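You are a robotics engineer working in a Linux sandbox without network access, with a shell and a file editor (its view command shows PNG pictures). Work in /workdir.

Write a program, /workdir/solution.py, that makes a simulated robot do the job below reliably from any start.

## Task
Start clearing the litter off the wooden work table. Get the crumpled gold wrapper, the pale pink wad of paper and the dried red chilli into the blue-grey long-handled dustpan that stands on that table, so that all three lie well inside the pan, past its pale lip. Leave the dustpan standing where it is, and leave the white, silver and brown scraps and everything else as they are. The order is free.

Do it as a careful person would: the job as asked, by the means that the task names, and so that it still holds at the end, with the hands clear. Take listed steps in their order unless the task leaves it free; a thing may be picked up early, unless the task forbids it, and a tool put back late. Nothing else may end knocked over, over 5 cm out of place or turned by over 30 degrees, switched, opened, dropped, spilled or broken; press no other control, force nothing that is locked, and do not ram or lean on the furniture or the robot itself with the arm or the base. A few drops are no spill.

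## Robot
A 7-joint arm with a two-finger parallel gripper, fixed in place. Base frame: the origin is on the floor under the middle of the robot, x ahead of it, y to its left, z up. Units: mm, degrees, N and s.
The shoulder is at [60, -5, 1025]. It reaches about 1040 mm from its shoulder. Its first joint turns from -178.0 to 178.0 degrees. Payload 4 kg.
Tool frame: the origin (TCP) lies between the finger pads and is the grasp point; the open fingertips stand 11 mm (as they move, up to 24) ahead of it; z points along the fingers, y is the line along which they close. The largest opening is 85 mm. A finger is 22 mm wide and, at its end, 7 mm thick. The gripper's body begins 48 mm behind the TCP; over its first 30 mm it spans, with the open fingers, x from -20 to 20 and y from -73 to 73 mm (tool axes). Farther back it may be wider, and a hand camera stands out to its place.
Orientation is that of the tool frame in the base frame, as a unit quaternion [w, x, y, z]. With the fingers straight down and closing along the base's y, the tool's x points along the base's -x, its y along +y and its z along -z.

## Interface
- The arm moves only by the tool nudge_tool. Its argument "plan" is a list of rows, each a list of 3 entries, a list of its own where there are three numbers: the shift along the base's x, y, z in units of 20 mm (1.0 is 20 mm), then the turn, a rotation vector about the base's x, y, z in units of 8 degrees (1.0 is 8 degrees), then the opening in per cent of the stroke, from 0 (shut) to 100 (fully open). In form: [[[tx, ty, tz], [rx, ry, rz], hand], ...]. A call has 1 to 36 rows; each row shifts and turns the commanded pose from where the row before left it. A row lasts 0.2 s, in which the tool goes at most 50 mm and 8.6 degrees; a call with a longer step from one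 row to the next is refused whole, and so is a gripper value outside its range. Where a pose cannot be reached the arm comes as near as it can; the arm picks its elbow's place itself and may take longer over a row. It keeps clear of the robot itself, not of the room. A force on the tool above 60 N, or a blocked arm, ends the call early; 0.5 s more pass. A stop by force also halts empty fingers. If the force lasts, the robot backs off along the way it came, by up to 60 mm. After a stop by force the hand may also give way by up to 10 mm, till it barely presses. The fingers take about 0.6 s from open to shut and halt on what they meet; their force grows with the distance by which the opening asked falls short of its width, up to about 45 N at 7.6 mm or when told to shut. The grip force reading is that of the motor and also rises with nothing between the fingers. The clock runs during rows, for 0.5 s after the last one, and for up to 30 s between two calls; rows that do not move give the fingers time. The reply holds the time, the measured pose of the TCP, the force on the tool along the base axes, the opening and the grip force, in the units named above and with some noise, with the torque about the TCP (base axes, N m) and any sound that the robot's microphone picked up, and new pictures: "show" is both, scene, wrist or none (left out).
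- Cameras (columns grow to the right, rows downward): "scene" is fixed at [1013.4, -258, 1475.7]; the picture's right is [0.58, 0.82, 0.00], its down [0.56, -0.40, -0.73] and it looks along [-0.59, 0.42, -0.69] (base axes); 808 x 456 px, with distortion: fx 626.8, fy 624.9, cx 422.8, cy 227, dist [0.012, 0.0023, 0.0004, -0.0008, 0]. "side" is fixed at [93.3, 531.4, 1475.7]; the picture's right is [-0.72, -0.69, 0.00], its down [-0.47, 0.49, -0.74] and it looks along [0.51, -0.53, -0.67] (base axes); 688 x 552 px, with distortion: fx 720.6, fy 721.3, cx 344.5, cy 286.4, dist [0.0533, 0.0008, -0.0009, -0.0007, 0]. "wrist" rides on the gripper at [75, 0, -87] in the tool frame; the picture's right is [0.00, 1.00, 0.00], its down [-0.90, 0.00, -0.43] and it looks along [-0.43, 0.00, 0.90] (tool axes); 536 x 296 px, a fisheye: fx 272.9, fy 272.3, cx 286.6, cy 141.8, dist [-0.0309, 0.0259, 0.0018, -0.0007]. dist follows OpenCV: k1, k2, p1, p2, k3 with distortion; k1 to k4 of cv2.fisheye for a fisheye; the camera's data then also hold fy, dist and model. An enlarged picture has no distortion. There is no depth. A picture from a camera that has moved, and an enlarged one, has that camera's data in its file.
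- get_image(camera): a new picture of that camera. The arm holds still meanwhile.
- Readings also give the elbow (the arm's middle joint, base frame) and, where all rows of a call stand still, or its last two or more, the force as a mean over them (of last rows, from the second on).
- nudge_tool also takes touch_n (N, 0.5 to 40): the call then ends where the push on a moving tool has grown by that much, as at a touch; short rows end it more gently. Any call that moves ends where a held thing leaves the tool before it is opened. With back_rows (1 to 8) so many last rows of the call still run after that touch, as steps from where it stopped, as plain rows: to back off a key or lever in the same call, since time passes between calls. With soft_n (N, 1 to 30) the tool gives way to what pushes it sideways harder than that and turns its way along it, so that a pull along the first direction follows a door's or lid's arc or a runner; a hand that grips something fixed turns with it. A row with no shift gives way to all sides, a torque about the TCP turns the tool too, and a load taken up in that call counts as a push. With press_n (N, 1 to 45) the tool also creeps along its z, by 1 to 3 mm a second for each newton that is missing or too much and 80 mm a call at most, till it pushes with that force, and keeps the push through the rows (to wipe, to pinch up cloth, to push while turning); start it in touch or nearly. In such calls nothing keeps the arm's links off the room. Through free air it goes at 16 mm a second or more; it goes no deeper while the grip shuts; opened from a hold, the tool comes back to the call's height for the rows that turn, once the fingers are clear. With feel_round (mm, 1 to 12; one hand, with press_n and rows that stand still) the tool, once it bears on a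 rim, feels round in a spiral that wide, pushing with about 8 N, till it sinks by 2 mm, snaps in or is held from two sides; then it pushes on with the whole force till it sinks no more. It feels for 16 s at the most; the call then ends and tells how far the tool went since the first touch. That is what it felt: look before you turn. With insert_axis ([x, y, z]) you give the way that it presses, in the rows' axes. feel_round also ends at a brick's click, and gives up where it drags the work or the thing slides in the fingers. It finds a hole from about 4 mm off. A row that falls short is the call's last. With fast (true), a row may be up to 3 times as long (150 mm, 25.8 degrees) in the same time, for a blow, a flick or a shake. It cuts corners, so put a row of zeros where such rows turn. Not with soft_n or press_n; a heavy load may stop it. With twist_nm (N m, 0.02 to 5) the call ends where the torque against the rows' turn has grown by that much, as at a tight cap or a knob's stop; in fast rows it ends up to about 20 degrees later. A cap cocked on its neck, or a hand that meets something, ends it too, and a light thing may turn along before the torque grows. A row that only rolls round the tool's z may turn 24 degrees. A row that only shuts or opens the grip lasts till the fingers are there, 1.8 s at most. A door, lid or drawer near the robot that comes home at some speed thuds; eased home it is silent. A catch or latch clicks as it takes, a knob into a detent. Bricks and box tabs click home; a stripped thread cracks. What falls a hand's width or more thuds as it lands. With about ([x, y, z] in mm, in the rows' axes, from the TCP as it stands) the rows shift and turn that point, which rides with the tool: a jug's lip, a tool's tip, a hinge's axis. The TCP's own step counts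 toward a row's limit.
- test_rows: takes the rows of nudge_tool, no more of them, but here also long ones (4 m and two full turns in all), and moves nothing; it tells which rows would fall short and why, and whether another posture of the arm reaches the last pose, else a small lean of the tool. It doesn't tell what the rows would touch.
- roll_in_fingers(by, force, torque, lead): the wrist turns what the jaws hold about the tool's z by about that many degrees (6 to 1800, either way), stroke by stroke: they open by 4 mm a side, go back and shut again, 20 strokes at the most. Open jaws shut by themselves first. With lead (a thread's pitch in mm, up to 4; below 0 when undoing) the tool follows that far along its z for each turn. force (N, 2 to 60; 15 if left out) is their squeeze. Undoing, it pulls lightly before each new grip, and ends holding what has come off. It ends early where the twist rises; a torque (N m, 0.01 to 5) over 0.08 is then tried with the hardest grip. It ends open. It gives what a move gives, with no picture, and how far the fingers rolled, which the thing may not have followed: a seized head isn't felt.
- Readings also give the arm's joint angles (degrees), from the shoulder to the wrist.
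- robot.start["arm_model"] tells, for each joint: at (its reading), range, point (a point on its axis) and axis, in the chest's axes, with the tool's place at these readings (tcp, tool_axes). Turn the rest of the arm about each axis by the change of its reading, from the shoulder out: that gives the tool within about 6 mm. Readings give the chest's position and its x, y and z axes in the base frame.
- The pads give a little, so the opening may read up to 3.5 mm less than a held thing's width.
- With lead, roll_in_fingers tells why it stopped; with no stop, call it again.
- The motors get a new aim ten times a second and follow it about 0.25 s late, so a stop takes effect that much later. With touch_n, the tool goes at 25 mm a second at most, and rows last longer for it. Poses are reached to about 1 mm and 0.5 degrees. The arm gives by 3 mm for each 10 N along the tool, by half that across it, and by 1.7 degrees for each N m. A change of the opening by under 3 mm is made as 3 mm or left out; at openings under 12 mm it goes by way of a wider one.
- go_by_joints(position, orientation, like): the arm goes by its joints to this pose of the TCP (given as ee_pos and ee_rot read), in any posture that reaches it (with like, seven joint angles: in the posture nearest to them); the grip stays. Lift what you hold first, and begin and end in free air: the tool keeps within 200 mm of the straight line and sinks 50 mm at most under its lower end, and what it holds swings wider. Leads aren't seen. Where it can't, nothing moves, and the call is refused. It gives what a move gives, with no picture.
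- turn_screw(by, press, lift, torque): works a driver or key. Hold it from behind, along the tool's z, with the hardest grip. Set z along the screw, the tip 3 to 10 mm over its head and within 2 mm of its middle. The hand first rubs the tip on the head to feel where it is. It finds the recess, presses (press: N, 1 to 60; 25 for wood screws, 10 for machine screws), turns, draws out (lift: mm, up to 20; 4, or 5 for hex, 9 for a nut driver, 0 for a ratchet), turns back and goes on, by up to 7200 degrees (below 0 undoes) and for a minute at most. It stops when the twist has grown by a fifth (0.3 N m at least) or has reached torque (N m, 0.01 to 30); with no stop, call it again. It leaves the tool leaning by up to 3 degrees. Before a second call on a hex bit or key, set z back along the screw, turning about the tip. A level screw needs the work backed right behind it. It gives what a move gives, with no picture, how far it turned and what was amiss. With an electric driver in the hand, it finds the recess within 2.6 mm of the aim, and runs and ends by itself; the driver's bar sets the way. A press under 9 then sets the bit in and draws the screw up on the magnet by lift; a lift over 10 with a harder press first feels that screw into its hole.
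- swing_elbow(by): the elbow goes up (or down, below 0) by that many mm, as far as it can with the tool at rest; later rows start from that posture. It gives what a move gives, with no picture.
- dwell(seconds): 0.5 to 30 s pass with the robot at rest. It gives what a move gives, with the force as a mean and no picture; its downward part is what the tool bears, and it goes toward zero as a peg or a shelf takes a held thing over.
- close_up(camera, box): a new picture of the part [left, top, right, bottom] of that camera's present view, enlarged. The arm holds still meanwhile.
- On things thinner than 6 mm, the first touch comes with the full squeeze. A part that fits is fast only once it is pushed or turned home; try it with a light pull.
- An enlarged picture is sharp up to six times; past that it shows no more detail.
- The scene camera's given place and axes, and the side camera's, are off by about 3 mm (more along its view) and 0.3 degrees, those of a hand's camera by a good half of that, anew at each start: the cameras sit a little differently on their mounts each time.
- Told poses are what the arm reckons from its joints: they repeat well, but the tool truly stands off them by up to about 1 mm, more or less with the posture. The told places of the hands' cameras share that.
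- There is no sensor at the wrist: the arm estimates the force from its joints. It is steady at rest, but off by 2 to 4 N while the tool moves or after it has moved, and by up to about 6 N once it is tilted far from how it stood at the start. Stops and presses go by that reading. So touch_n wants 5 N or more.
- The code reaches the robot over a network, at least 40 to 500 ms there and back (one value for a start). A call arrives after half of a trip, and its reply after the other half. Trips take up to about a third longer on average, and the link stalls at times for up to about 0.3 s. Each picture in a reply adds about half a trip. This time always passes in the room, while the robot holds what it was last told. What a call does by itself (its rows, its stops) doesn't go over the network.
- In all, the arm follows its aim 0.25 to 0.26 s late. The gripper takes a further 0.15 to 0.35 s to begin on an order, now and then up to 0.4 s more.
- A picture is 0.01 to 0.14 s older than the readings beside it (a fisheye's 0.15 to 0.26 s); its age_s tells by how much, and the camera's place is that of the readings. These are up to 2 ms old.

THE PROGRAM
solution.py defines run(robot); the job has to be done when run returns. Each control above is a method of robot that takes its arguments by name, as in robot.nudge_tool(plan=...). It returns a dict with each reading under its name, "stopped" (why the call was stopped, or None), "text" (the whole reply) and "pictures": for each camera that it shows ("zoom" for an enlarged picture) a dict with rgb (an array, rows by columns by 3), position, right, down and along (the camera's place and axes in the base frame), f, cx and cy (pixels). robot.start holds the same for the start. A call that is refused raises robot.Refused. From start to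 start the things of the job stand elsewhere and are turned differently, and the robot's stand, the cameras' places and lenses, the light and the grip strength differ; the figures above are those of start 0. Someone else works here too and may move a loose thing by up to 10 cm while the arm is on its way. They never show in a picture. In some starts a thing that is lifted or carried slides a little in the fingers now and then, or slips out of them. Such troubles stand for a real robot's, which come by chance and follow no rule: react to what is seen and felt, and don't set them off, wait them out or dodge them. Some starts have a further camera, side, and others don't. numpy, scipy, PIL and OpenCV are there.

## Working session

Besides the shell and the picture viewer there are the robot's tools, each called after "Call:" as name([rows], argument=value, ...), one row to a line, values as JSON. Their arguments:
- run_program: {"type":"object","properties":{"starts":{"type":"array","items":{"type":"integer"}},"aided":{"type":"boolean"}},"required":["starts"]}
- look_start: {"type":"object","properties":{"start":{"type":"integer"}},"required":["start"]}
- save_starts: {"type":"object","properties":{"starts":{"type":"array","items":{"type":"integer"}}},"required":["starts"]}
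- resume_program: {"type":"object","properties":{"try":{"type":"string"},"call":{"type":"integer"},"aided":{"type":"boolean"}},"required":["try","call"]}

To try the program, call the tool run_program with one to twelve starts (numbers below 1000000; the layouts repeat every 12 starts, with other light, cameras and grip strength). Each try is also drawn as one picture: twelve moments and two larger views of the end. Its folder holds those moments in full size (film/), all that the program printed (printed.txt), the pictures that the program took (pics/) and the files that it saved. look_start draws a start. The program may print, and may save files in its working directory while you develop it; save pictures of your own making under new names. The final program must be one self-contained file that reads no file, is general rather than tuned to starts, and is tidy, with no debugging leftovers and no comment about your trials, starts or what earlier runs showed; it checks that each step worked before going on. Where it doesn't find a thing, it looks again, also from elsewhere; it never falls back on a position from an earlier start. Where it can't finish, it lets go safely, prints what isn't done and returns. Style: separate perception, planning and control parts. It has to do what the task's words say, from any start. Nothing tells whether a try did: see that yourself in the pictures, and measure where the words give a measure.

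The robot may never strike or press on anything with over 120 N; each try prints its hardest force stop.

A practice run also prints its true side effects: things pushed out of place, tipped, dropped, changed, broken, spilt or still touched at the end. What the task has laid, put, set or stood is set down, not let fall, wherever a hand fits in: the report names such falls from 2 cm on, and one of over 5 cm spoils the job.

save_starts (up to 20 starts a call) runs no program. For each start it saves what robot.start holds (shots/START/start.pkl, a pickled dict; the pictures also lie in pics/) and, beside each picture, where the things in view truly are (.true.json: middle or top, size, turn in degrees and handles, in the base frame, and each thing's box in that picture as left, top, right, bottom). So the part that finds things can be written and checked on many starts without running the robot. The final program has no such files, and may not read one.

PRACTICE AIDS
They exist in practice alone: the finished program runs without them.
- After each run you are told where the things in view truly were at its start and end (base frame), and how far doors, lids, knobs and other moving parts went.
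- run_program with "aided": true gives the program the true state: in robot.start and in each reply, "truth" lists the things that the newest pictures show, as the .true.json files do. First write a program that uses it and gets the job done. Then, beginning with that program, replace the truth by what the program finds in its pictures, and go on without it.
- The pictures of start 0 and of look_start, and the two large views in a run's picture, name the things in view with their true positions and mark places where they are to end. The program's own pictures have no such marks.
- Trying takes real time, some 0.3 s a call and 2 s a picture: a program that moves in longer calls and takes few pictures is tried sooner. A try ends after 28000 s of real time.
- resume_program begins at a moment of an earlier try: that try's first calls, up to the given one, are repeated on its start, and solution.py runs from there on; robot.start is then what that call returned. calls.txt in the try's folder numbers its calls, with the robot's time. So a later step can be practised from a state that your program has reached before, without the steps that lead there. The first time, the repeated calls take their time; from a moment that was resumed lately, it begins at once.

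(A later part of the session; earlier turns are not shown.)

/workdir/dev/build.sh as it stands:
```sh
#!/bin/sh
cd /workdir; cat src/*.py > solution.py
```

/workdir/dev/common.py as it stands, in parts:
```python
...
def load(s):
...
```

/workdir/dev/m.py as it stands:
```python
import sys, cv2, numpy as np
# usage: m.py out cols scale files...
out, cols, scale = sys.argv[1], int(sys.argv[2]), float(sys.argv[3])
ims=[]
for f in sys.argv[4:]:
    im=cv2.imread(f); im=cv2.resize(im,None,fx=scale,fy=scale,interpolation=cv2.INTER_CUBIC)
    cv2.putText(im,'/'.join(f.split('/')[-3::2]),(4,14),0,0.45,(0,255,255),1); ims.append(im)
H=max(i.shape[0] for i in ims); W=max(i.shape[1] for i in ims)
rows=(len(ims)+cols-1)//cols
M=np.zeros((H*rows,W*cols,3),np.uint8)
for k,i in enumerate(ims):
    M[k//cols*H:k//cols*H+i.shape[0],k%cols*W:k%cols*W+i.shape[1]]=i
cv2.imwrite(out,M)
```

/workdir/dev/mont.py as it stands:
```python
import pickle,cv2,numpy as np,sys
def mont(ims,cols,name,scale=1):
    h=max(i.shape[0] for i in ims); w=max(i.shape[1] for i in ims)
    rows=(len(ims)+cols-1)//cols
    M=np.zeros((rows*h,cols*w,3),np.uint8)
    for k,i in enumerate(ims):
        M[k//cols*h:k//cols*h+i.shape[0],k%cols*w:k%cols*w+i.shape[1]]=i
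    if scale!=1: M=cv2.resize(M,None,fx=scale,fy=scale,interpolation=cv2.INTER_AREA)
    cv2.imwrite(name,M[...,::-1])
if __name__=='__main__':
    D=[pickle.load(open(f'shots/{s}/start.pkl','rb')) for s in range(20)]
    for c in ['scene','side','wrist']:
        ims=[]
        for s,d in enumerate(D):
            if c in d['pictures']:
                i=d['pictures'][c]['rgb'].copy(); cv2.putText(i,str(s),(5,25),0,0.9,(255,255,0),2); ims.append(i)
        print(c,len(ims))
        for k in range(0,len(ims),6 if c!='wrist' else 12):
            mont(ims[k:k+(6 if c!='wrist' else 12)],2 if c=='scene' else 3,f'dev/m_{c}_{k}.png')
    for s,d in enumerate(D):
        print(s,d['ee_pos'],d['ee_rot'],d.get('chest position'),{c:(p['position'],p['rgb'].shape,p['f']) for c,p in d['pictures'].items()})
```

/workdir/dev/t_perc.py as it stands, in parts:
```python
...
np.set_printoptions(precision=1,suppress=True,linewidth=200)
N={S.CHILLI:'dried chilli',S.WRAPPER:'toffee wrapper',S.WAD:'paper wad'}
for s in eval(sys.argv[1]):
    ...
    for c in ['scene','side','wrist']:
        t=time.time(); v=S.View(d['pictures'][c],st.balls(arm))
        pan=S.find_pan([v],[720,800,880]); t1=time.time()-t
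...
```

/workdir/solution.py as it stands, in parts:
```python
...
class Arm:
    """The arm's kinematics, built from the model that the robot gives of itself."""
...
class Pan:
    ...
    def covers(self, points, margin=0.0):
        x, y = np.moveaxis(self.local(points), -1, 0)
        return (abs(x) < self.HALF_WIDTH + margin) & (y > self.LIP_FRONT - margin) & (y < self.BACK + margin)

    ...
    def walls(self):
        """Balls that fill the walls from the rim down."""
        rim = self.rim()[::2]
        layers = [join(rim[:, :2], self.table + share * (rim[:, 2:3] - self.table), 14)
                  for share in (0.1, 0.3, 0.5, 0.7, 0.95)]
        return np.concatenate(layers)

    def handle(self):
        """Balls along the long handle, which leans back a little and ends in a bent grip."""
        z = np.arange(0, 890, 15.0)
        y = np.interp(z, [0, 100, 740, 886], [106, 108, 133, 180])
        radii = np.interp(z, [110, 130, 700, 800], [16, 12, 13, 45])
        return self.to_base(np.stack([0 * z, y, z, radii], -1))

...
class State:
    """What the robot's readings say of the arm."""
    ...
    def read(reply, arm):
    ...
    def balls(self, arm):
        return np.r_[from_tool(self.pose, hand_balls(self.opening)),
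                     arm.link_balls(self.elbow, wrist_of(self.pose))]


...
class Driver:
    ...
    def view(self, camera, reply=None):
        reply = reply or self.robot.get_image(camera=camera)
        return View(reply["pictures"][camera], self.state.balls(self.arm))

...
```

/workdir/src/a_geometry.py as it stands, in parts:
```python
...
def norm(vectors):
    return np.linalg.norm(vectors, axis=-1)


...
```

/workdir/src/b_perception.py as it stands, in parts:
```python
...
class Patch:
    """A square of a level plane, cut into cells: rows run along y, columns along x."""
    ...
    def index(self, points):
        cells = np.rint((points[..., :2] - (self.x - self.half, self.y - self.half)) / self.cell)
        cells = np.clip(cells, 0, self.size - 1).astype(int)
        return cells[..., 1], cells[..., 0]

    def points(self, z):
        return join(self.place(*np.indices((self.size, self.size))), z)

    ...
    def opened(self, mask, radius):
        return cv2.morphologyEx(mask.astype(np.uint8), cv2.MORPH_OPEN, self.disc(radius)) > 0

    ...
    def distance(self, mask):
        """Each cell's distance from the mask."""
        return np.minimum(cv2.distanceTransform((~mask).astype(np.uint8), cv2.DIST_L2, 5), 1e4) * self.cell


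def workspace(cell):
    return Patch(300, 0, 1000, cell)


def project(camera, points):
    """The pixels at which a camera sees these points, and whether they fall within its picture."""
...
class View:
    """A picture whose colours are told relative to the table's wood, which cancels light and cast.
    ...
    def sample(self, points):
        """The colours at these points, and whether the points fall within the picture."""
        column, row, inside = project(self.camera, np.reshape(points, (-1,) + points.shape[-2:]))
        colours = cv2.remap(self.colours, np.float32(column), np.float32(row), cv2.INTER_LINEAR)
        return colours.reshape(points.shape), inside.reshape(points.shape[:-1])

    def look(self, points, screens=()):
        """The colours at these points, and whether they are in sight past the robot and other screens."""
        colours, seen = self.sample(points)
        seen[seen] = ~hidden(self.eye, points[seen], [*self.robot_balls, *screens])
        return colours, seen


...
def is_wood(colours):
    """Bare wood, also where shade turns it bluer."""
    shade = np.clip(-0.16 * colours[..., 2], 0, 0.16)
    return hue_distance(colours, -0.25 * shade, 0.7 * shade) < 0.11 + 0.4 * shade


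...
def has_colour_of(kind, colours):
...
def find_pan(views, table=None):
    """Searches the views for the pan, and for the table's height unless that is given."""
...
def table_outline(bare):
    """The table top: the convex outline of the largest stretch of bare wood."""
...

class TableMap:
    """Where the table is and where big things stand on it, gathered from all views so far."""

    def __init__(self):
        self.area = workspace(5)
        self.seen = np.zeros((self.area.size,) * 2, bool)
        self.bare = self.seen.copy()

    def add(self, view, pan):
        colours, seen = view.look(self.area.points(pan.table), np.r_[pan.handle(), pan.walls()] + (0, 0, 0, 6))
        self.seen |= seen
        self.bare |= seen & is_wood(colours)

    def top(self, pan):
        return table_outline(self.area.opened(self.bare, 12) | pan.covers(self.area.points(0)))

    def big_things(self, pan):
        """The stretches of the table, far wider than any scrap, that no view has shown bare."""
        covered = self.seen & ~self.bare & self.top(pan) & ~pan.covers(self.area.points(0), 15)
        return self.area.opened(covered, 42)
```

View /tmp/a.png

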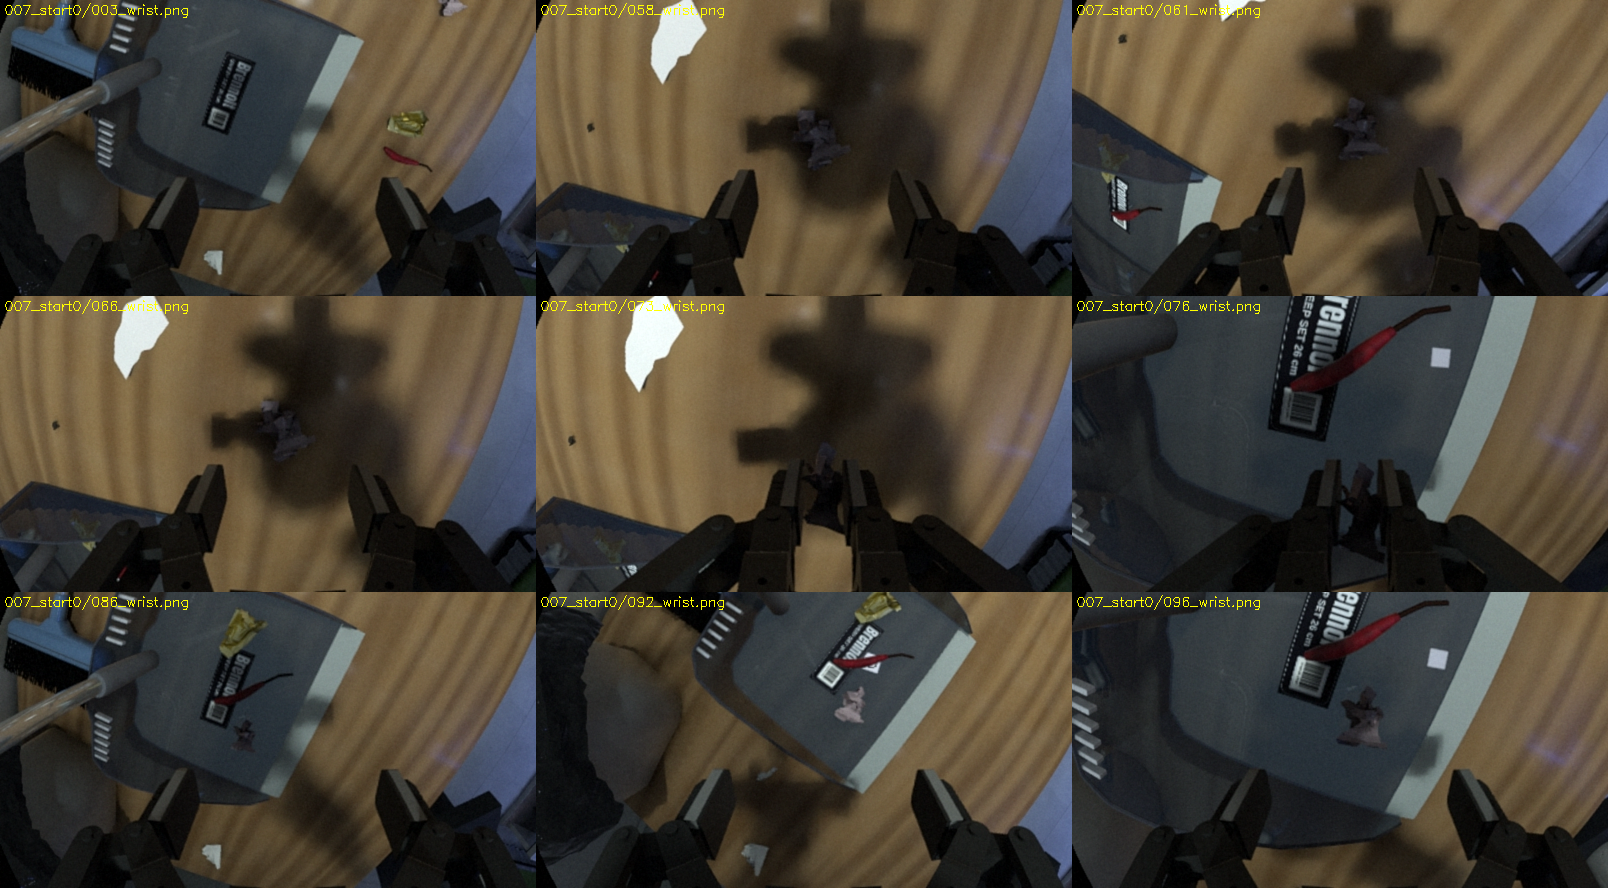

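```bash
cd /workdir; cat runs/007_start0/pics/096_wrist.json | head -c 900; echo; sed -n 1,12p runs/007_start0/calls.txt | cut -c1-220; cat > dev/rp.py <<'EOF'
import json, cv2, numpy as np, sys
sys.path.insert(0,'/workdir'); sys.path.insert(0,'/workdir/dev')
import solution as S
def pic(path):
    j=json.load(open(path[:-4]+'.json'))
    p={k:(np.array(v,float) if isinstance(v,list) else v) for k,v in j.items()}
    p['rgb']=cv2.imread(path)[...,::-1].copy()
    return p
def false_colour(c):
    u=np.clip((c[...,0]+0.45)/0.6,0,1); v=np.clip((c[...,1]+0.15)/0.8,0,1); b=np.clip((c[...,2]+2)/3,0,1)
    return [cv2.applyColorMap((x*255).astype(np.uint8),cv2.COLORMAP_TURBO) for x in (u,v)]+[cv2.cvtColor((b*255).astype(np.uint8),cv2.COLOR_GRAY2BGR)]
EOF
```

```text
{"position": [639.7, 300.0, 970.0], "right": [-0.4195, -0.9078, -0.0015], "down": [-0.8183, 0.3774, 0.4336], "along": [-0.3929, 0.1831, -0.9012], "f": 272.9, "cx": 286.6, "cy": 141.8, "fy": 272.3, "dist": [-0.0309, 0.0259, 0.0018, -0.0007], "model": "fisheye", "age_s": 0.216}
1 7.5 s nudge_tool
2 7.8 s get_image
3 8.6 s get_image
4 13.0 s nudge_tool
5 13.3 s get_image
6 15.5 s nudge_tool
7 15.9 s get_image
8 22.6 s nudge_tool
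9 24.3 s nudge_tool
10 26.1 s nudge_tool
11 28.4 s nudge_tool
12 28.7 s get_image
```

```bash
cd /workdir; cat > dev/t5.py <<'EOF'
from rp import *
rows=[]
for n,c in (('058',(666,2)),('061',(666,2)),('086',(570,323)),('092',(570,323)),('096',(570,323))):
    p=pic(f'runs/007_start0/pics/{n}_wrist.png'); v=S.View(p,np.zeros((0,4)))
    area=S.Patch(*c,70,0.6); pts=area.points(795)
    col,seen=v.sample(pts)
    cc,rr,_=S.project(p,pts)
    rgb=cv2.remap(p['rgb'],np.float32(cc),np.float32(rr),cv2.INTER_CUBIC)[...,::-1]
    rgb=np.clip((rgb/255.)**0.6*255,0,255).astype(np.uint8)
    m=S.has_colour_of(S.WAD,col)
    rows.append(np.hstack([rgb,*false_colour(col),np.dstack([m*255]*3).astype(np.uint8)]))
    d=S.norm(pts[...,:2]-c)
    print(n,'in',np.median(col[d<9],0).round(2),'ring',np.median(col[(d>32)&(d<42)],0).round(2), 'rgb', np.median(cv2.remap(p['rgb'],np.float32(cc),np.float32(rr),1)[d<9],0))
cv2.imwrite('/tmp/a.png',np.vstack(rows))
EOF
cd dev; python3 t5.py 2>&1 | tail; cd ..; python3 dev/t5.py
```

```text
Traceback (most recent call last):
  File "/workdir/dev/t5.py", line 4, in <module>
    p=pic(f'runs/007_start0/pics/{n}_wrist.png'); v=S.View(p,np.zeros((0,4)))
  File "/workdir/dev/rp.py", line 5, in pic
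    j=json.load(open(path[:-4]+'.json'))
                ~~~~^^^^^^^^^^^^^^^^^^^
FileNotFoundError: [Errno 2] No such file or directory: 'runs/007_start0/pics/058_wrist.json'
058 in [-0.14  0.48 -1.05] ring [-0.    0.03 -0.9 ] rgb [31. 29. 33.]
061 in [-0.12  0.48 -1.22] ring [-0.01  0.06 -0.92] rgb [28. 26. 29.]
086 in [-0.17  0.51 -0.93] ring [-0.37  0.48 -0.48] rgb [29. 28. 34.]
092 in [-0.12  0.39  0.17] ring [-0.29  0.42 -0.21] rgb [100.  94.  98.]
096 in [-0.12  0.4  -0.78] ring [-0.35  0.44 -0.49] rgb [40. 38. 42.]
```

View /tmp/a.png

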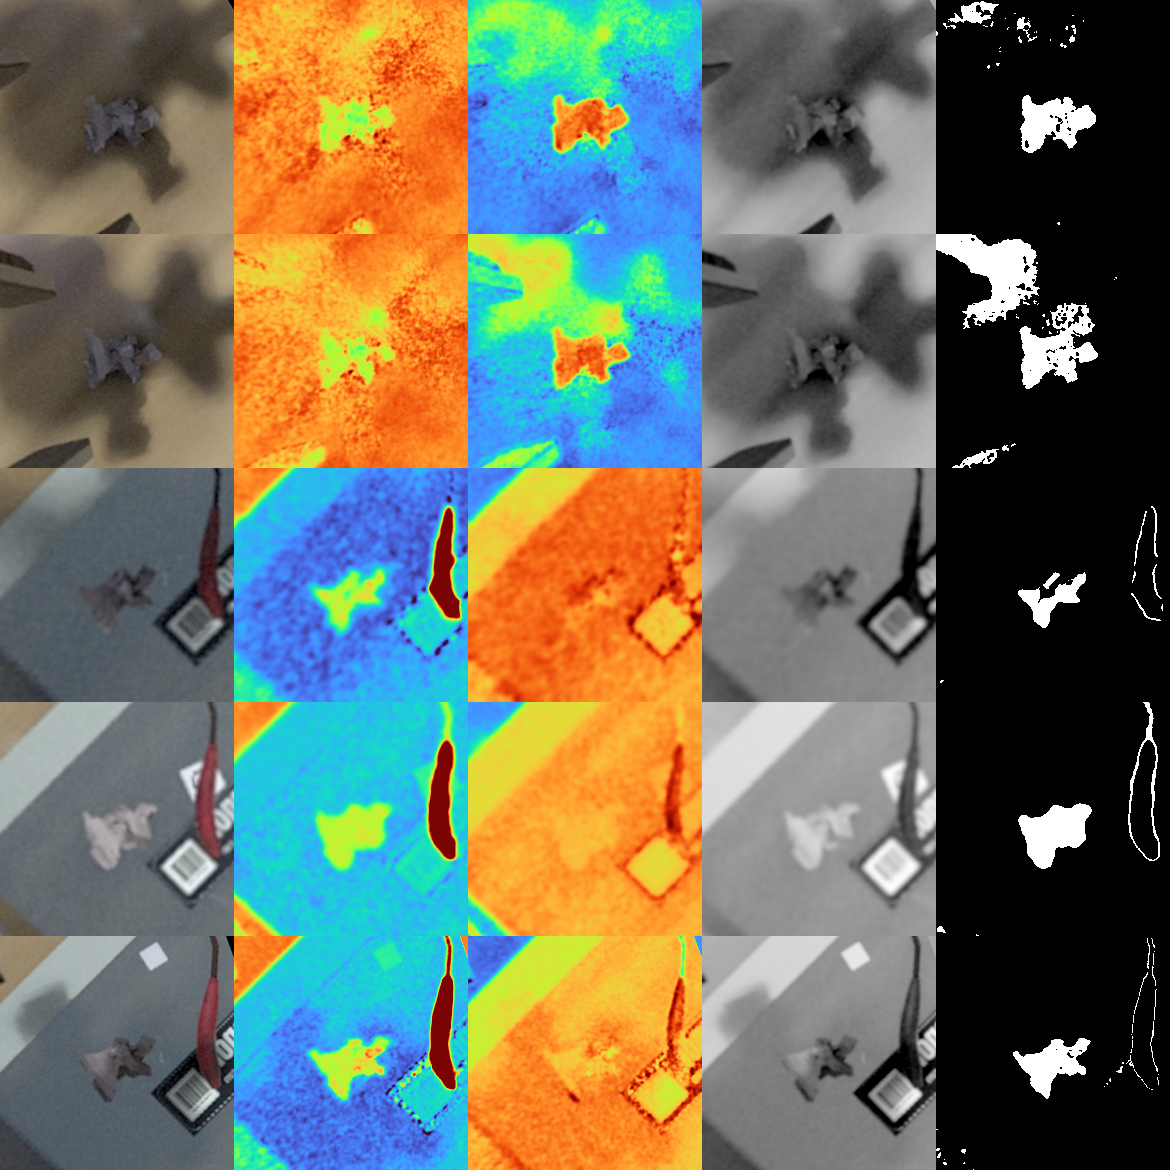

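```bash
cd /workdir; cat dev/t_perc.py; python3 - <<'EOF'
import re
p='/workdir/src/b_perception.py'; s=open(p).read()
i=s.index('class TableMap:')
s=s[:i]+'''class TableMap:
    """Where the table is and where big things stand on it, gathered from all views so far."""

    def __init__(self):
        self.area = workspace(5)
        self.bare = np.zeros((self.area.size,) * 2, bool)
        self.covered = self.bare.copy()

    def add(self, view, pan):
        colours, seen = view.look(self.area.points(pan.table), np.r_[pan.handle(), pan.walls()] + (0, 0, 0, 6))
        wood = is_wood(colours)
        self.bare |= self.area.opened(seen & wood & (colours[..., 2] > -0.5), 8)
        self.covered |= seen & ~wood

    def top(self, pan):
        return table_outline(self.area.opened(self.bare, 12) | pan.covers(self.area.points(0)))

    def big_things(self, pan):
        """What covers stretches of the table far wider than any scrap, with the doubtful ground round it."""
        doubtful = self.area.opened(~self.bare & ~pan.covers(self.area.points(0), 15), 30)
        cores = self.area.opened(self.covered & doubtful & self.top(pan), 42)
        return doubtful & (self.area.distance(cores) < 150)


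'''
open(p,'w').write(s)
EOF
sh dev/build.sh
cat > dev/t_map.py <<'EOF'
from common import *
import solution as S
ims=[]
noside=len(sys.argv)>2
for s in eval(sys.argv[1]):
    d,T=load(s); arm=S.Arm(d); st=S.State.read(d,arm)
    views={k:S.View(p,st.balls(arm)) for k,p in d['pictures'].items() if not(noside and k=='side')}
    pan=S.find_pan([views[k] for k in ('scene','side','wrist') if k in views])
    m=S.TableMap()
    for v in views.values(): m.add(v,pan)
    im=np.zeros(m.bare.shape+(3,),np.uint8)
    im[m.top(pan)]=(60,60,60); im[m.covered&m.top(pan)]=(120,60,0); im[m.bare]=(60,140,190); im[m.big_things(pan)]=(0,0,200); im[pan.covers(m.area.points(0))]=(200,200,200)
    def px(p): r,c=m.area.index(np.array(p,float)); return int(c),int(r)
    cv2.circle(im,px([60,0]),6,(255,255,255),1); cv2.circle(im,px(pan.handle()[0]),3,(255,0,255),-1)
    for n,t in T.items():
        c=t.get('middle',t.get('top'))
        if n in('dried chilli','toffee wrapper','paper wad'): cv2.circle(im,px(c),3,(0,255,0),-1)
        if 'lid button' in n: cv2.circle(im,px(c),28,(255,255,0),1)
    im=im[::-1][20:-60,100:].copy(); cv2.putText(im,str(s),(4,14),0,0.5,(255,255,255),1); ims.append(im)
while len(ims)%4: ims.append(ims[0]*0)
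cv2.imwrite('/tmp/a.png',np.vstack([np.hstack(ims[i:i+4]) for i in range(0,len(ims),4)]))
EOF
python3 dev/t_map.py "range(12)"
```

```text
import sys,time; sys.path.insert(0,'/workdir/dev')
from common import *
import solution as S
np.set_printoptions(precision=1,suppress=True,linewidth=200)
N={S.CHILLI:'dried chilli',S.WRAPPER:'toffee wrapper',S.WAD:'paper wad'}
for s in eval(sys.argv[1]):
    d,T=load(s); arm=S.Arm(d); st=S.State.read(d,arm); tp=S.Pan(*T['pan']['top'][:2],780,T['pan']['yaw'])
    for c in ['scene','side','wrist']:
        t=time.time(); v=S.View(d['pictures'][c],st.balls(arm))
        pan=S.find_pan([v],[720,800,880]); t1=time.time()-t
        o=f'{s} {c:5s} '
        if pan is None: o+='NOPAN'+' '*24
        else: o+=f'{pan.x-tp.x:5.0f}{pan.y-tp.y:5.0f}{pan.table-780:5.0f}{S.wrap(pan.yaw-tp.yaw):6.1f} m{S.fit_pan([v],pan)[1]:.2f}  '
        t=time.time()
        for k in S.LITTER:
            F=[f for f in S.find_litter(v,k,tp,S.workspace(2.5)) if np.linalg.norm(f.centre[:2]-arm.shoulder[:2])<950]
            e=[np.linalg.norm(f.centre[:2]-T[N[k]]['centre'][:2]) for f in F]
            o+='| '+' '.join((f'{x:.0f}' if x<30 else f'FP{tp.local(f.centre).round()}')+f'/{f.quality:.2f}' for x,f in zip(e,F)).ljust(9) if F else '| --       '
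        print(o,f'{t1:.1f} {time.time()-t:.1f}',flush=True)Traceback (most recent call last):
  File "/workdir/dev/t_map.py", line 17, in <module>
    if n in('dried chilli','toffee wrapper','paper wad'): cv2.circle(im,px(c),3,(0,255,0),-1)
                                                                        ~~^^^
  File "/workdir/dev/t_map.py", line 13, in px
    def px(p): r,c=m.area.index(np.array(p,float)); return int(c),int(r)
                   ~~~~~~~~~~~~^^^^^^^^^^^^^^^^^^^
  File "/workdir/solution.py", line 318, in index
    cells = np.rint((points[..., :2] - (self.x - self.half, self.y - self.half)) / self.cell)
                     ~~~~~~^^^^^^^^^
IndexError: too many indices for array: array is 0-dimensional, but 1 were indexed
```

View /tmp/a.png

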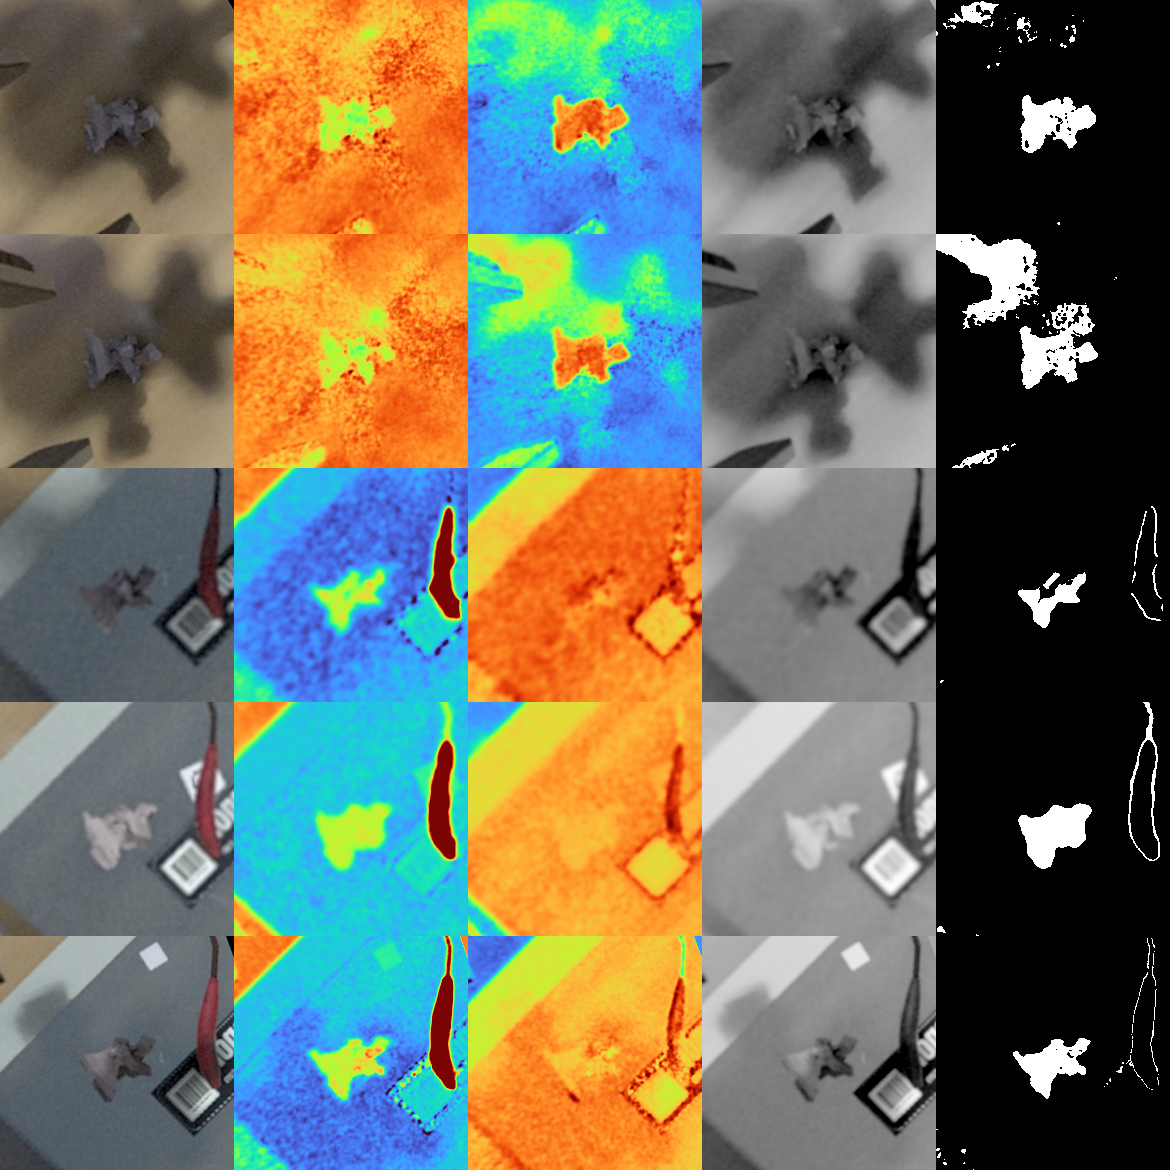

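```bash
cd /workdir; sed -i "s/t.get('middle',t.get('top'))/t.get('centre',t.get('top'))/" dev/t_map.py; sed -i "s/        if n in('dried/        if c is None: continue\n        if n in('dried/" dev/t_map.py; python3 dev/t_map.py "range(12)" && cp /tmp/a.png /tmp/b.png; python3 -c "
import sys; sys.path.insert(0,'dev')
from common import *
d,T=load(0); print([(n,list(t)) for n,t in T.items()][:20])" | cut -c1-1500
```

```text
[('paper wad', ['name', 'centre', 'size', 'yaw', 'tilt', 'foot_top_z', 'box']), ('pan', ['name', 'top', 'size', 'yaw']), ('toffee wrapper', ['name', 'centre', 'size', 'yaw', 'tilt', 'foot_top_z', 'box']), ('dried chilli', ['name', 'centre', 'size', 'yaw', 'tilt', 'foot_top_z', 'box'])]
```

View /tmp/b.png

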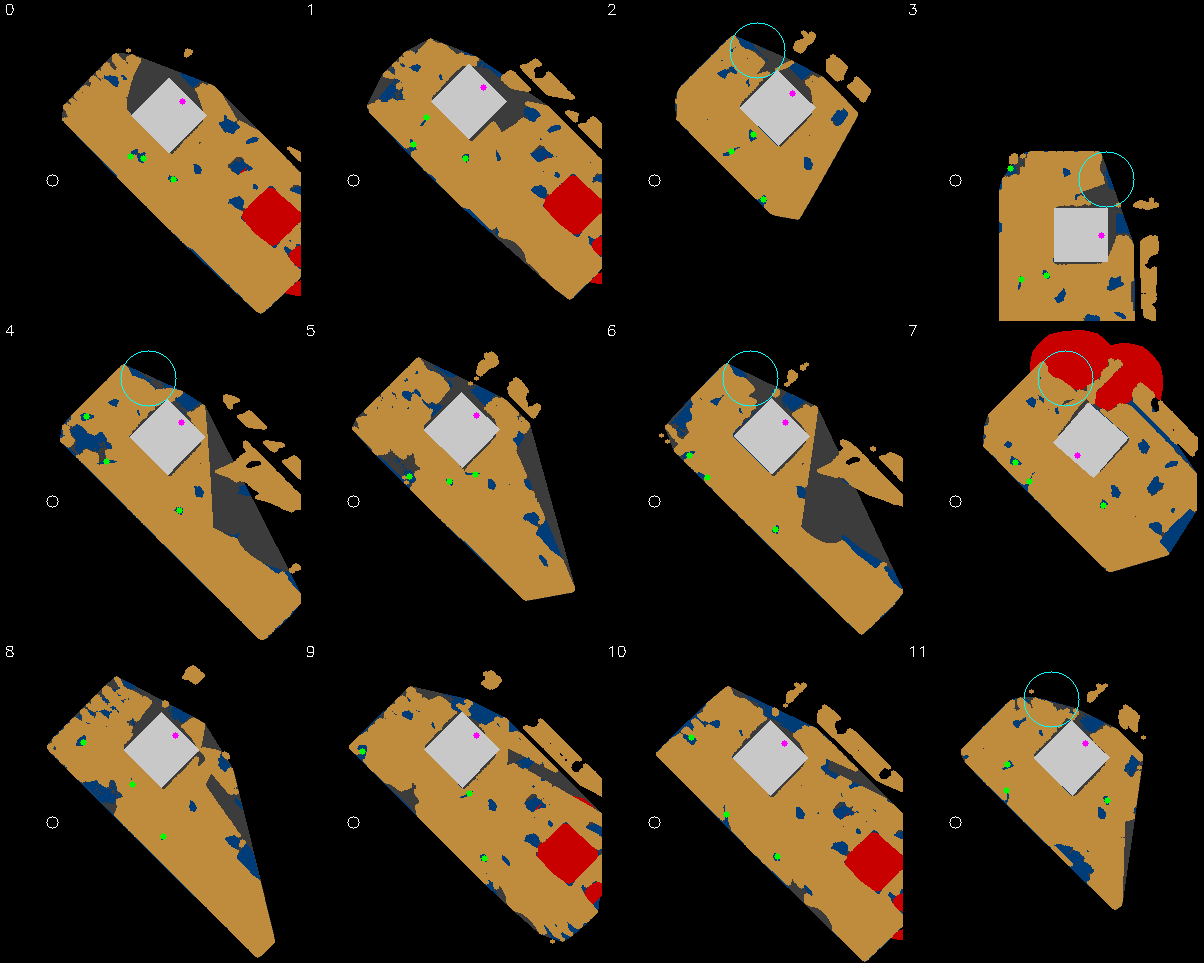

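```bash
cd /workdir; python3 - <<'EOF'
p='/workdir/src/b_perception.py'; s=open(p).read()
i=s.index('class TableMap:')
s=s[:i]+'''class TableMap:
    """Where the table is bare and where something covers it, gathered from all views so far."""

    def __init__(self):
        self.area = workspace(5)
        self.bare = np.zeros((self.area.size,) * 2, bool)
        self.covered = self.bare.copy()

    def add(self, view, pan):
        colours, seen = view.look(self.area.points(pan.table), np.r_[pan.handle(), pan.walls()] + (0, 0, 0, 6))
        wood = is_wood(colours)
        self.bare |= self.area.opened(seen & wood & (colours[..., 2] > -0.5), 12)
        self.covered |= seen & ~wood

    def top(self, pan):
        return table_outline(self.bare | pan.covers(self.area.points(0)))

    def tall_things(self, pan, robot):
        """Where something tall may be: on or near big covered stretches, and beyond the table as seen.

        The room next to the robot, and between it and the table, counts as free.
        """
        points, top = self.area.points(0), self.top(pan)
        in_pan = pan.covers(points, 15)
        big = self.area.opened(self.covered & ~self.bare & top & ~in_pan, 42)
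        free = table_outline(top | (norm(points[..., :2] - robot[:2]) < ELBOW_ROOM)) & ~big
        return (self.area.distance(~free) < OVERHANG) & ~in_pan


'''
s=s.replace('class TableMap:','''ELBOW_ROOM = 620    # the free room round the robot
OVERHANG = 120      # a big thing may stand out this far over wood that shows bare


class TableMap:''')
open(p,'w').write(s)
EOF
sh dev/build.sh; cat dev/crops.py | head -30
sed -i 's/m.big_things(pan)\]=(0,0,200)/m.tall_things(pan,arm.shoulder)]\/\/=2/' dev/t_map.py
python3 - <<'EOF'
p='/workdir/dev/t_map.py'; s=open(p).read()
s=s.replace("im[m.tall_things(pan,arm.shoulder)]//=2","tall=m.tall_things(pan,arm.shoulder); im[tall]=im[tall]//2+np.uint8((0,0,90))")
open(p,'w').write(s)
EOF
python3 dev/t_map.py "range(12)" && cp /tmp/a.png /tmp/b.png
```

```text
from common import *
def tableframe(s,T):
    pan=T['pan']
    if s%12==7: return np.array([707.,325.]),-45.
    return np.array(pan['top'][:2]),pan['yaw']
def toworld(s,T,xy):
    o,y=tableframe(s,T); a=np.radians(y); return o+np.array([[np.cos(a),-np.sin(a)],[np.sin(a),np.cos(a)]])@np.array(xy,float)
OTH={'w1':(-310,-69),'w2':(250,170),'scrap':(300,-85),'foil':(430,71),'w3':(140,360),'stain':(570,-60),'sponge':(985,-20)}
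if __name__=='__main__':
  rows=[]
  for s in range(12,36):
    d,T=load(s)
    c=['scene','side','wrist'][s%3] if s%3<2 else 'scene'
    p=d['pictures'][c]; r=[]
    for n,pos in [(n,T[n]['centre'][:2]) for n in ['dried chilli','toffee wrapper','paper wad']]+[(k,toworld(s,T,v)) for k,v in list(OTH.items())[:4]]:
        r.append(ortho(p,pos,0,790,120,120,1.0))
    rows.append(np.hstack(r))
  mont(rows,2,'dev/crops.png')
```

View /tmp/b.png

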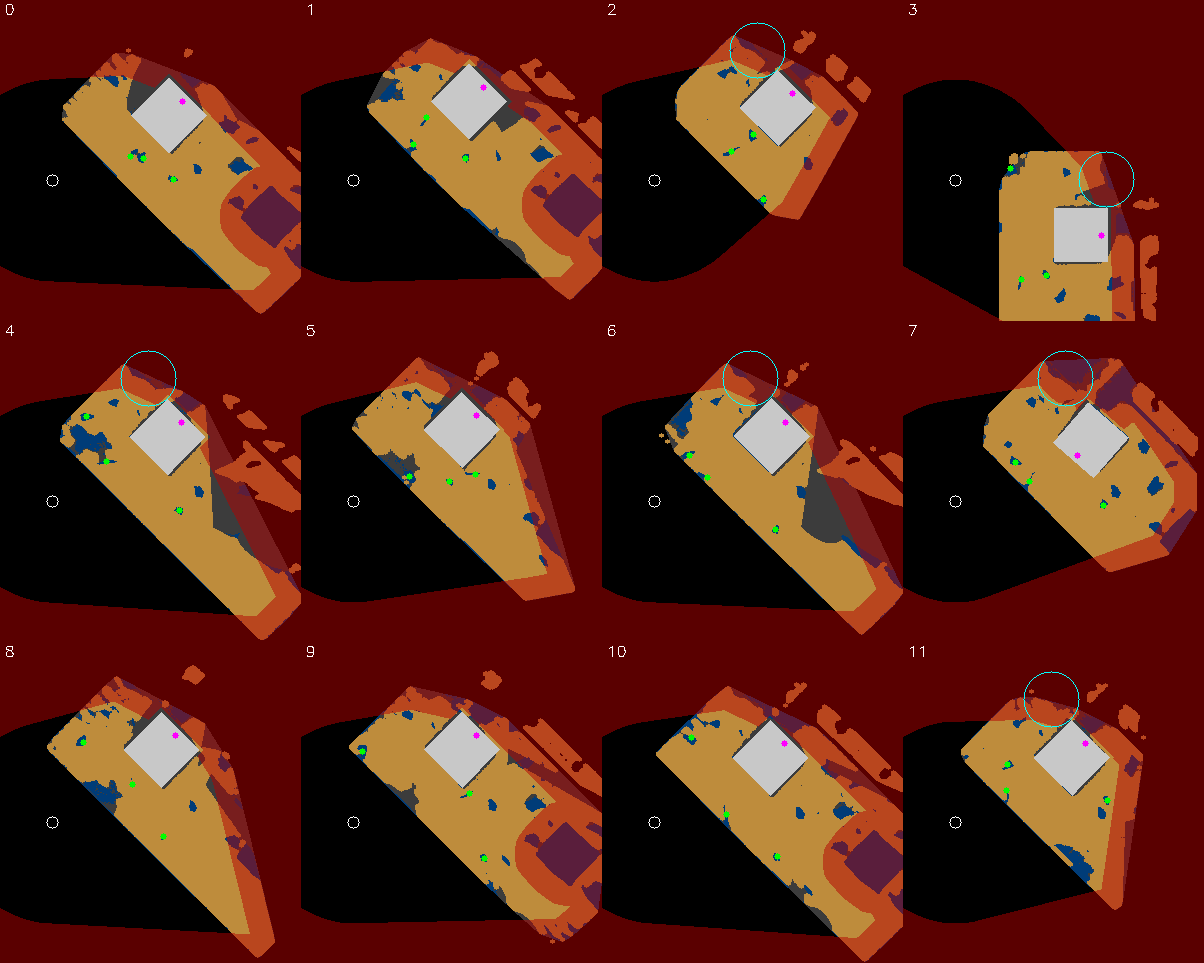

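```bash
cd /workdir; P=runs/007_start0/pics; python3 dev/m.py /tmp/a.png 3 1 $P/009_wrist.png $P/016_wrist.png $P/019_wrist.png $P/032_wrist.png $P/039_wrist.png $P/042_wrist.png
```

```text
(no output)
```

View /tmp/a.png

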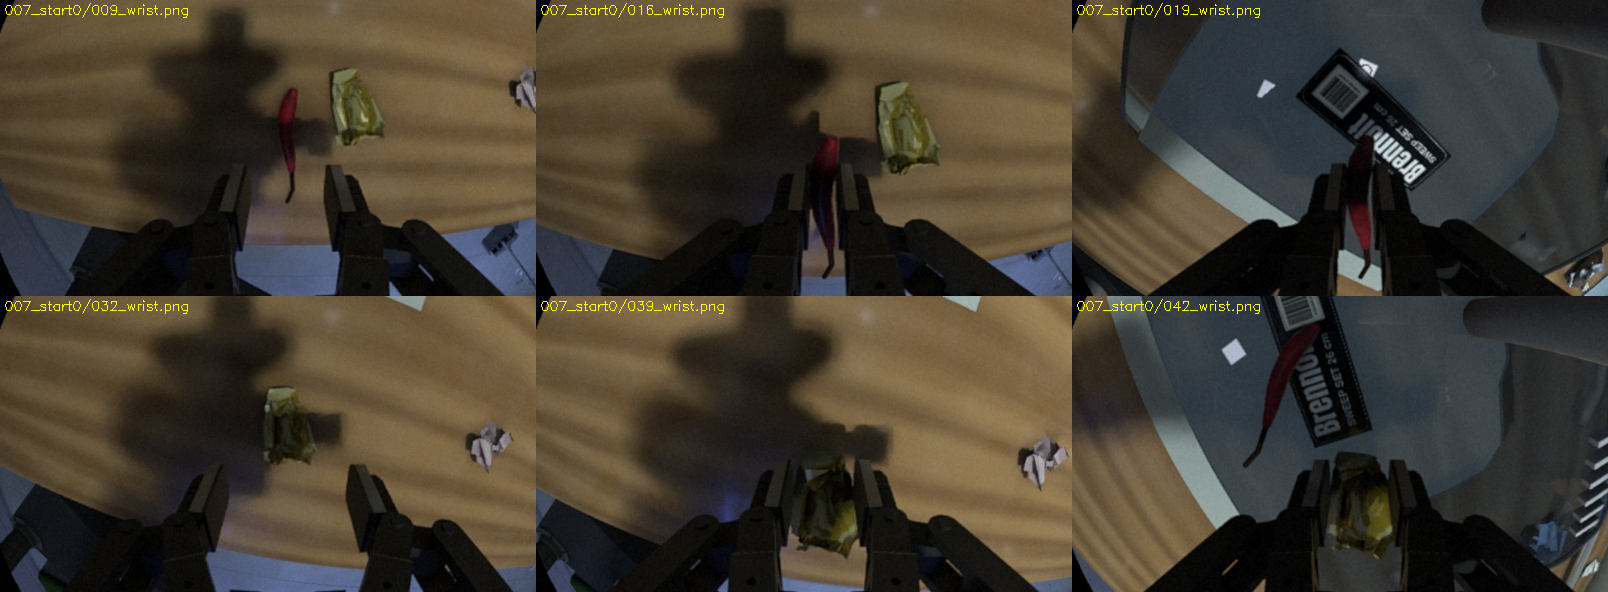

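```bash
cd /workdir; sed -n 28,48p runs/007_start0/calls.txt | tr '\n' ';'; cat > dev/t6.py <<'EOF'
from rp import *
ims=[]
for n in ('044_scene','052_scene','074_scene','087_scene','045_side','053_side','090_side','086_wrist'):
    p=pic(f'runs/007_start0/pics/{n}.png')
    area=S.Patch(660,300,110,0.6); pts=area.points(795)
    cc,rr,_=S.project(p,pts)
    rgb=cv2.remap(p['rgb'],np.float32(cc),np.float32(rr),cv2.INTER_CUBIC)[...,::-1]
    rgb=np.clip((rgb/255.)**0.6*255,0,255).astype(np.uint8)
    r,c=area.index(np.array([680.,295])); cv2.drawMarker(rgb,(int(c),int(r)),(0,255,0))
    rgb=rgb[::-1].copy(); cv2.putText(rgb,n,(4,14),0,0.5,(0,255,255),1); ims.append(rgb)
cv2.imwrite('/tmp/a.png',np.vstack([np.hstack(ims[:4]),np.hstack(ims[4:])]))
EOF
python3 dev/t6.py
```

```text
28 62.7 s nudge_tool;29 64.9 s nudge_tool;30 65.3 s get_image;31 65.8 s get_image;32 70.6 s nudge_tool;33 71.0 s get_image;34 71.5 s get_image;35 72.7 s get_image;36 77.5 s nudge_tool;37 79.1 s nudge_tool;38 80.7 s nudge_tool;39 82.8 s nudge_tool;40 83.1 s get_image;41 84.4 s get_image;42 91.4 s nudge_tool;43 91.7 s get_image;44 94.7 s nudge_tool;45 95.1 s get_image;46 97.7 s nudge_tool;47 98.0 s get_image;48 100.6 s nudge_tool;
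```

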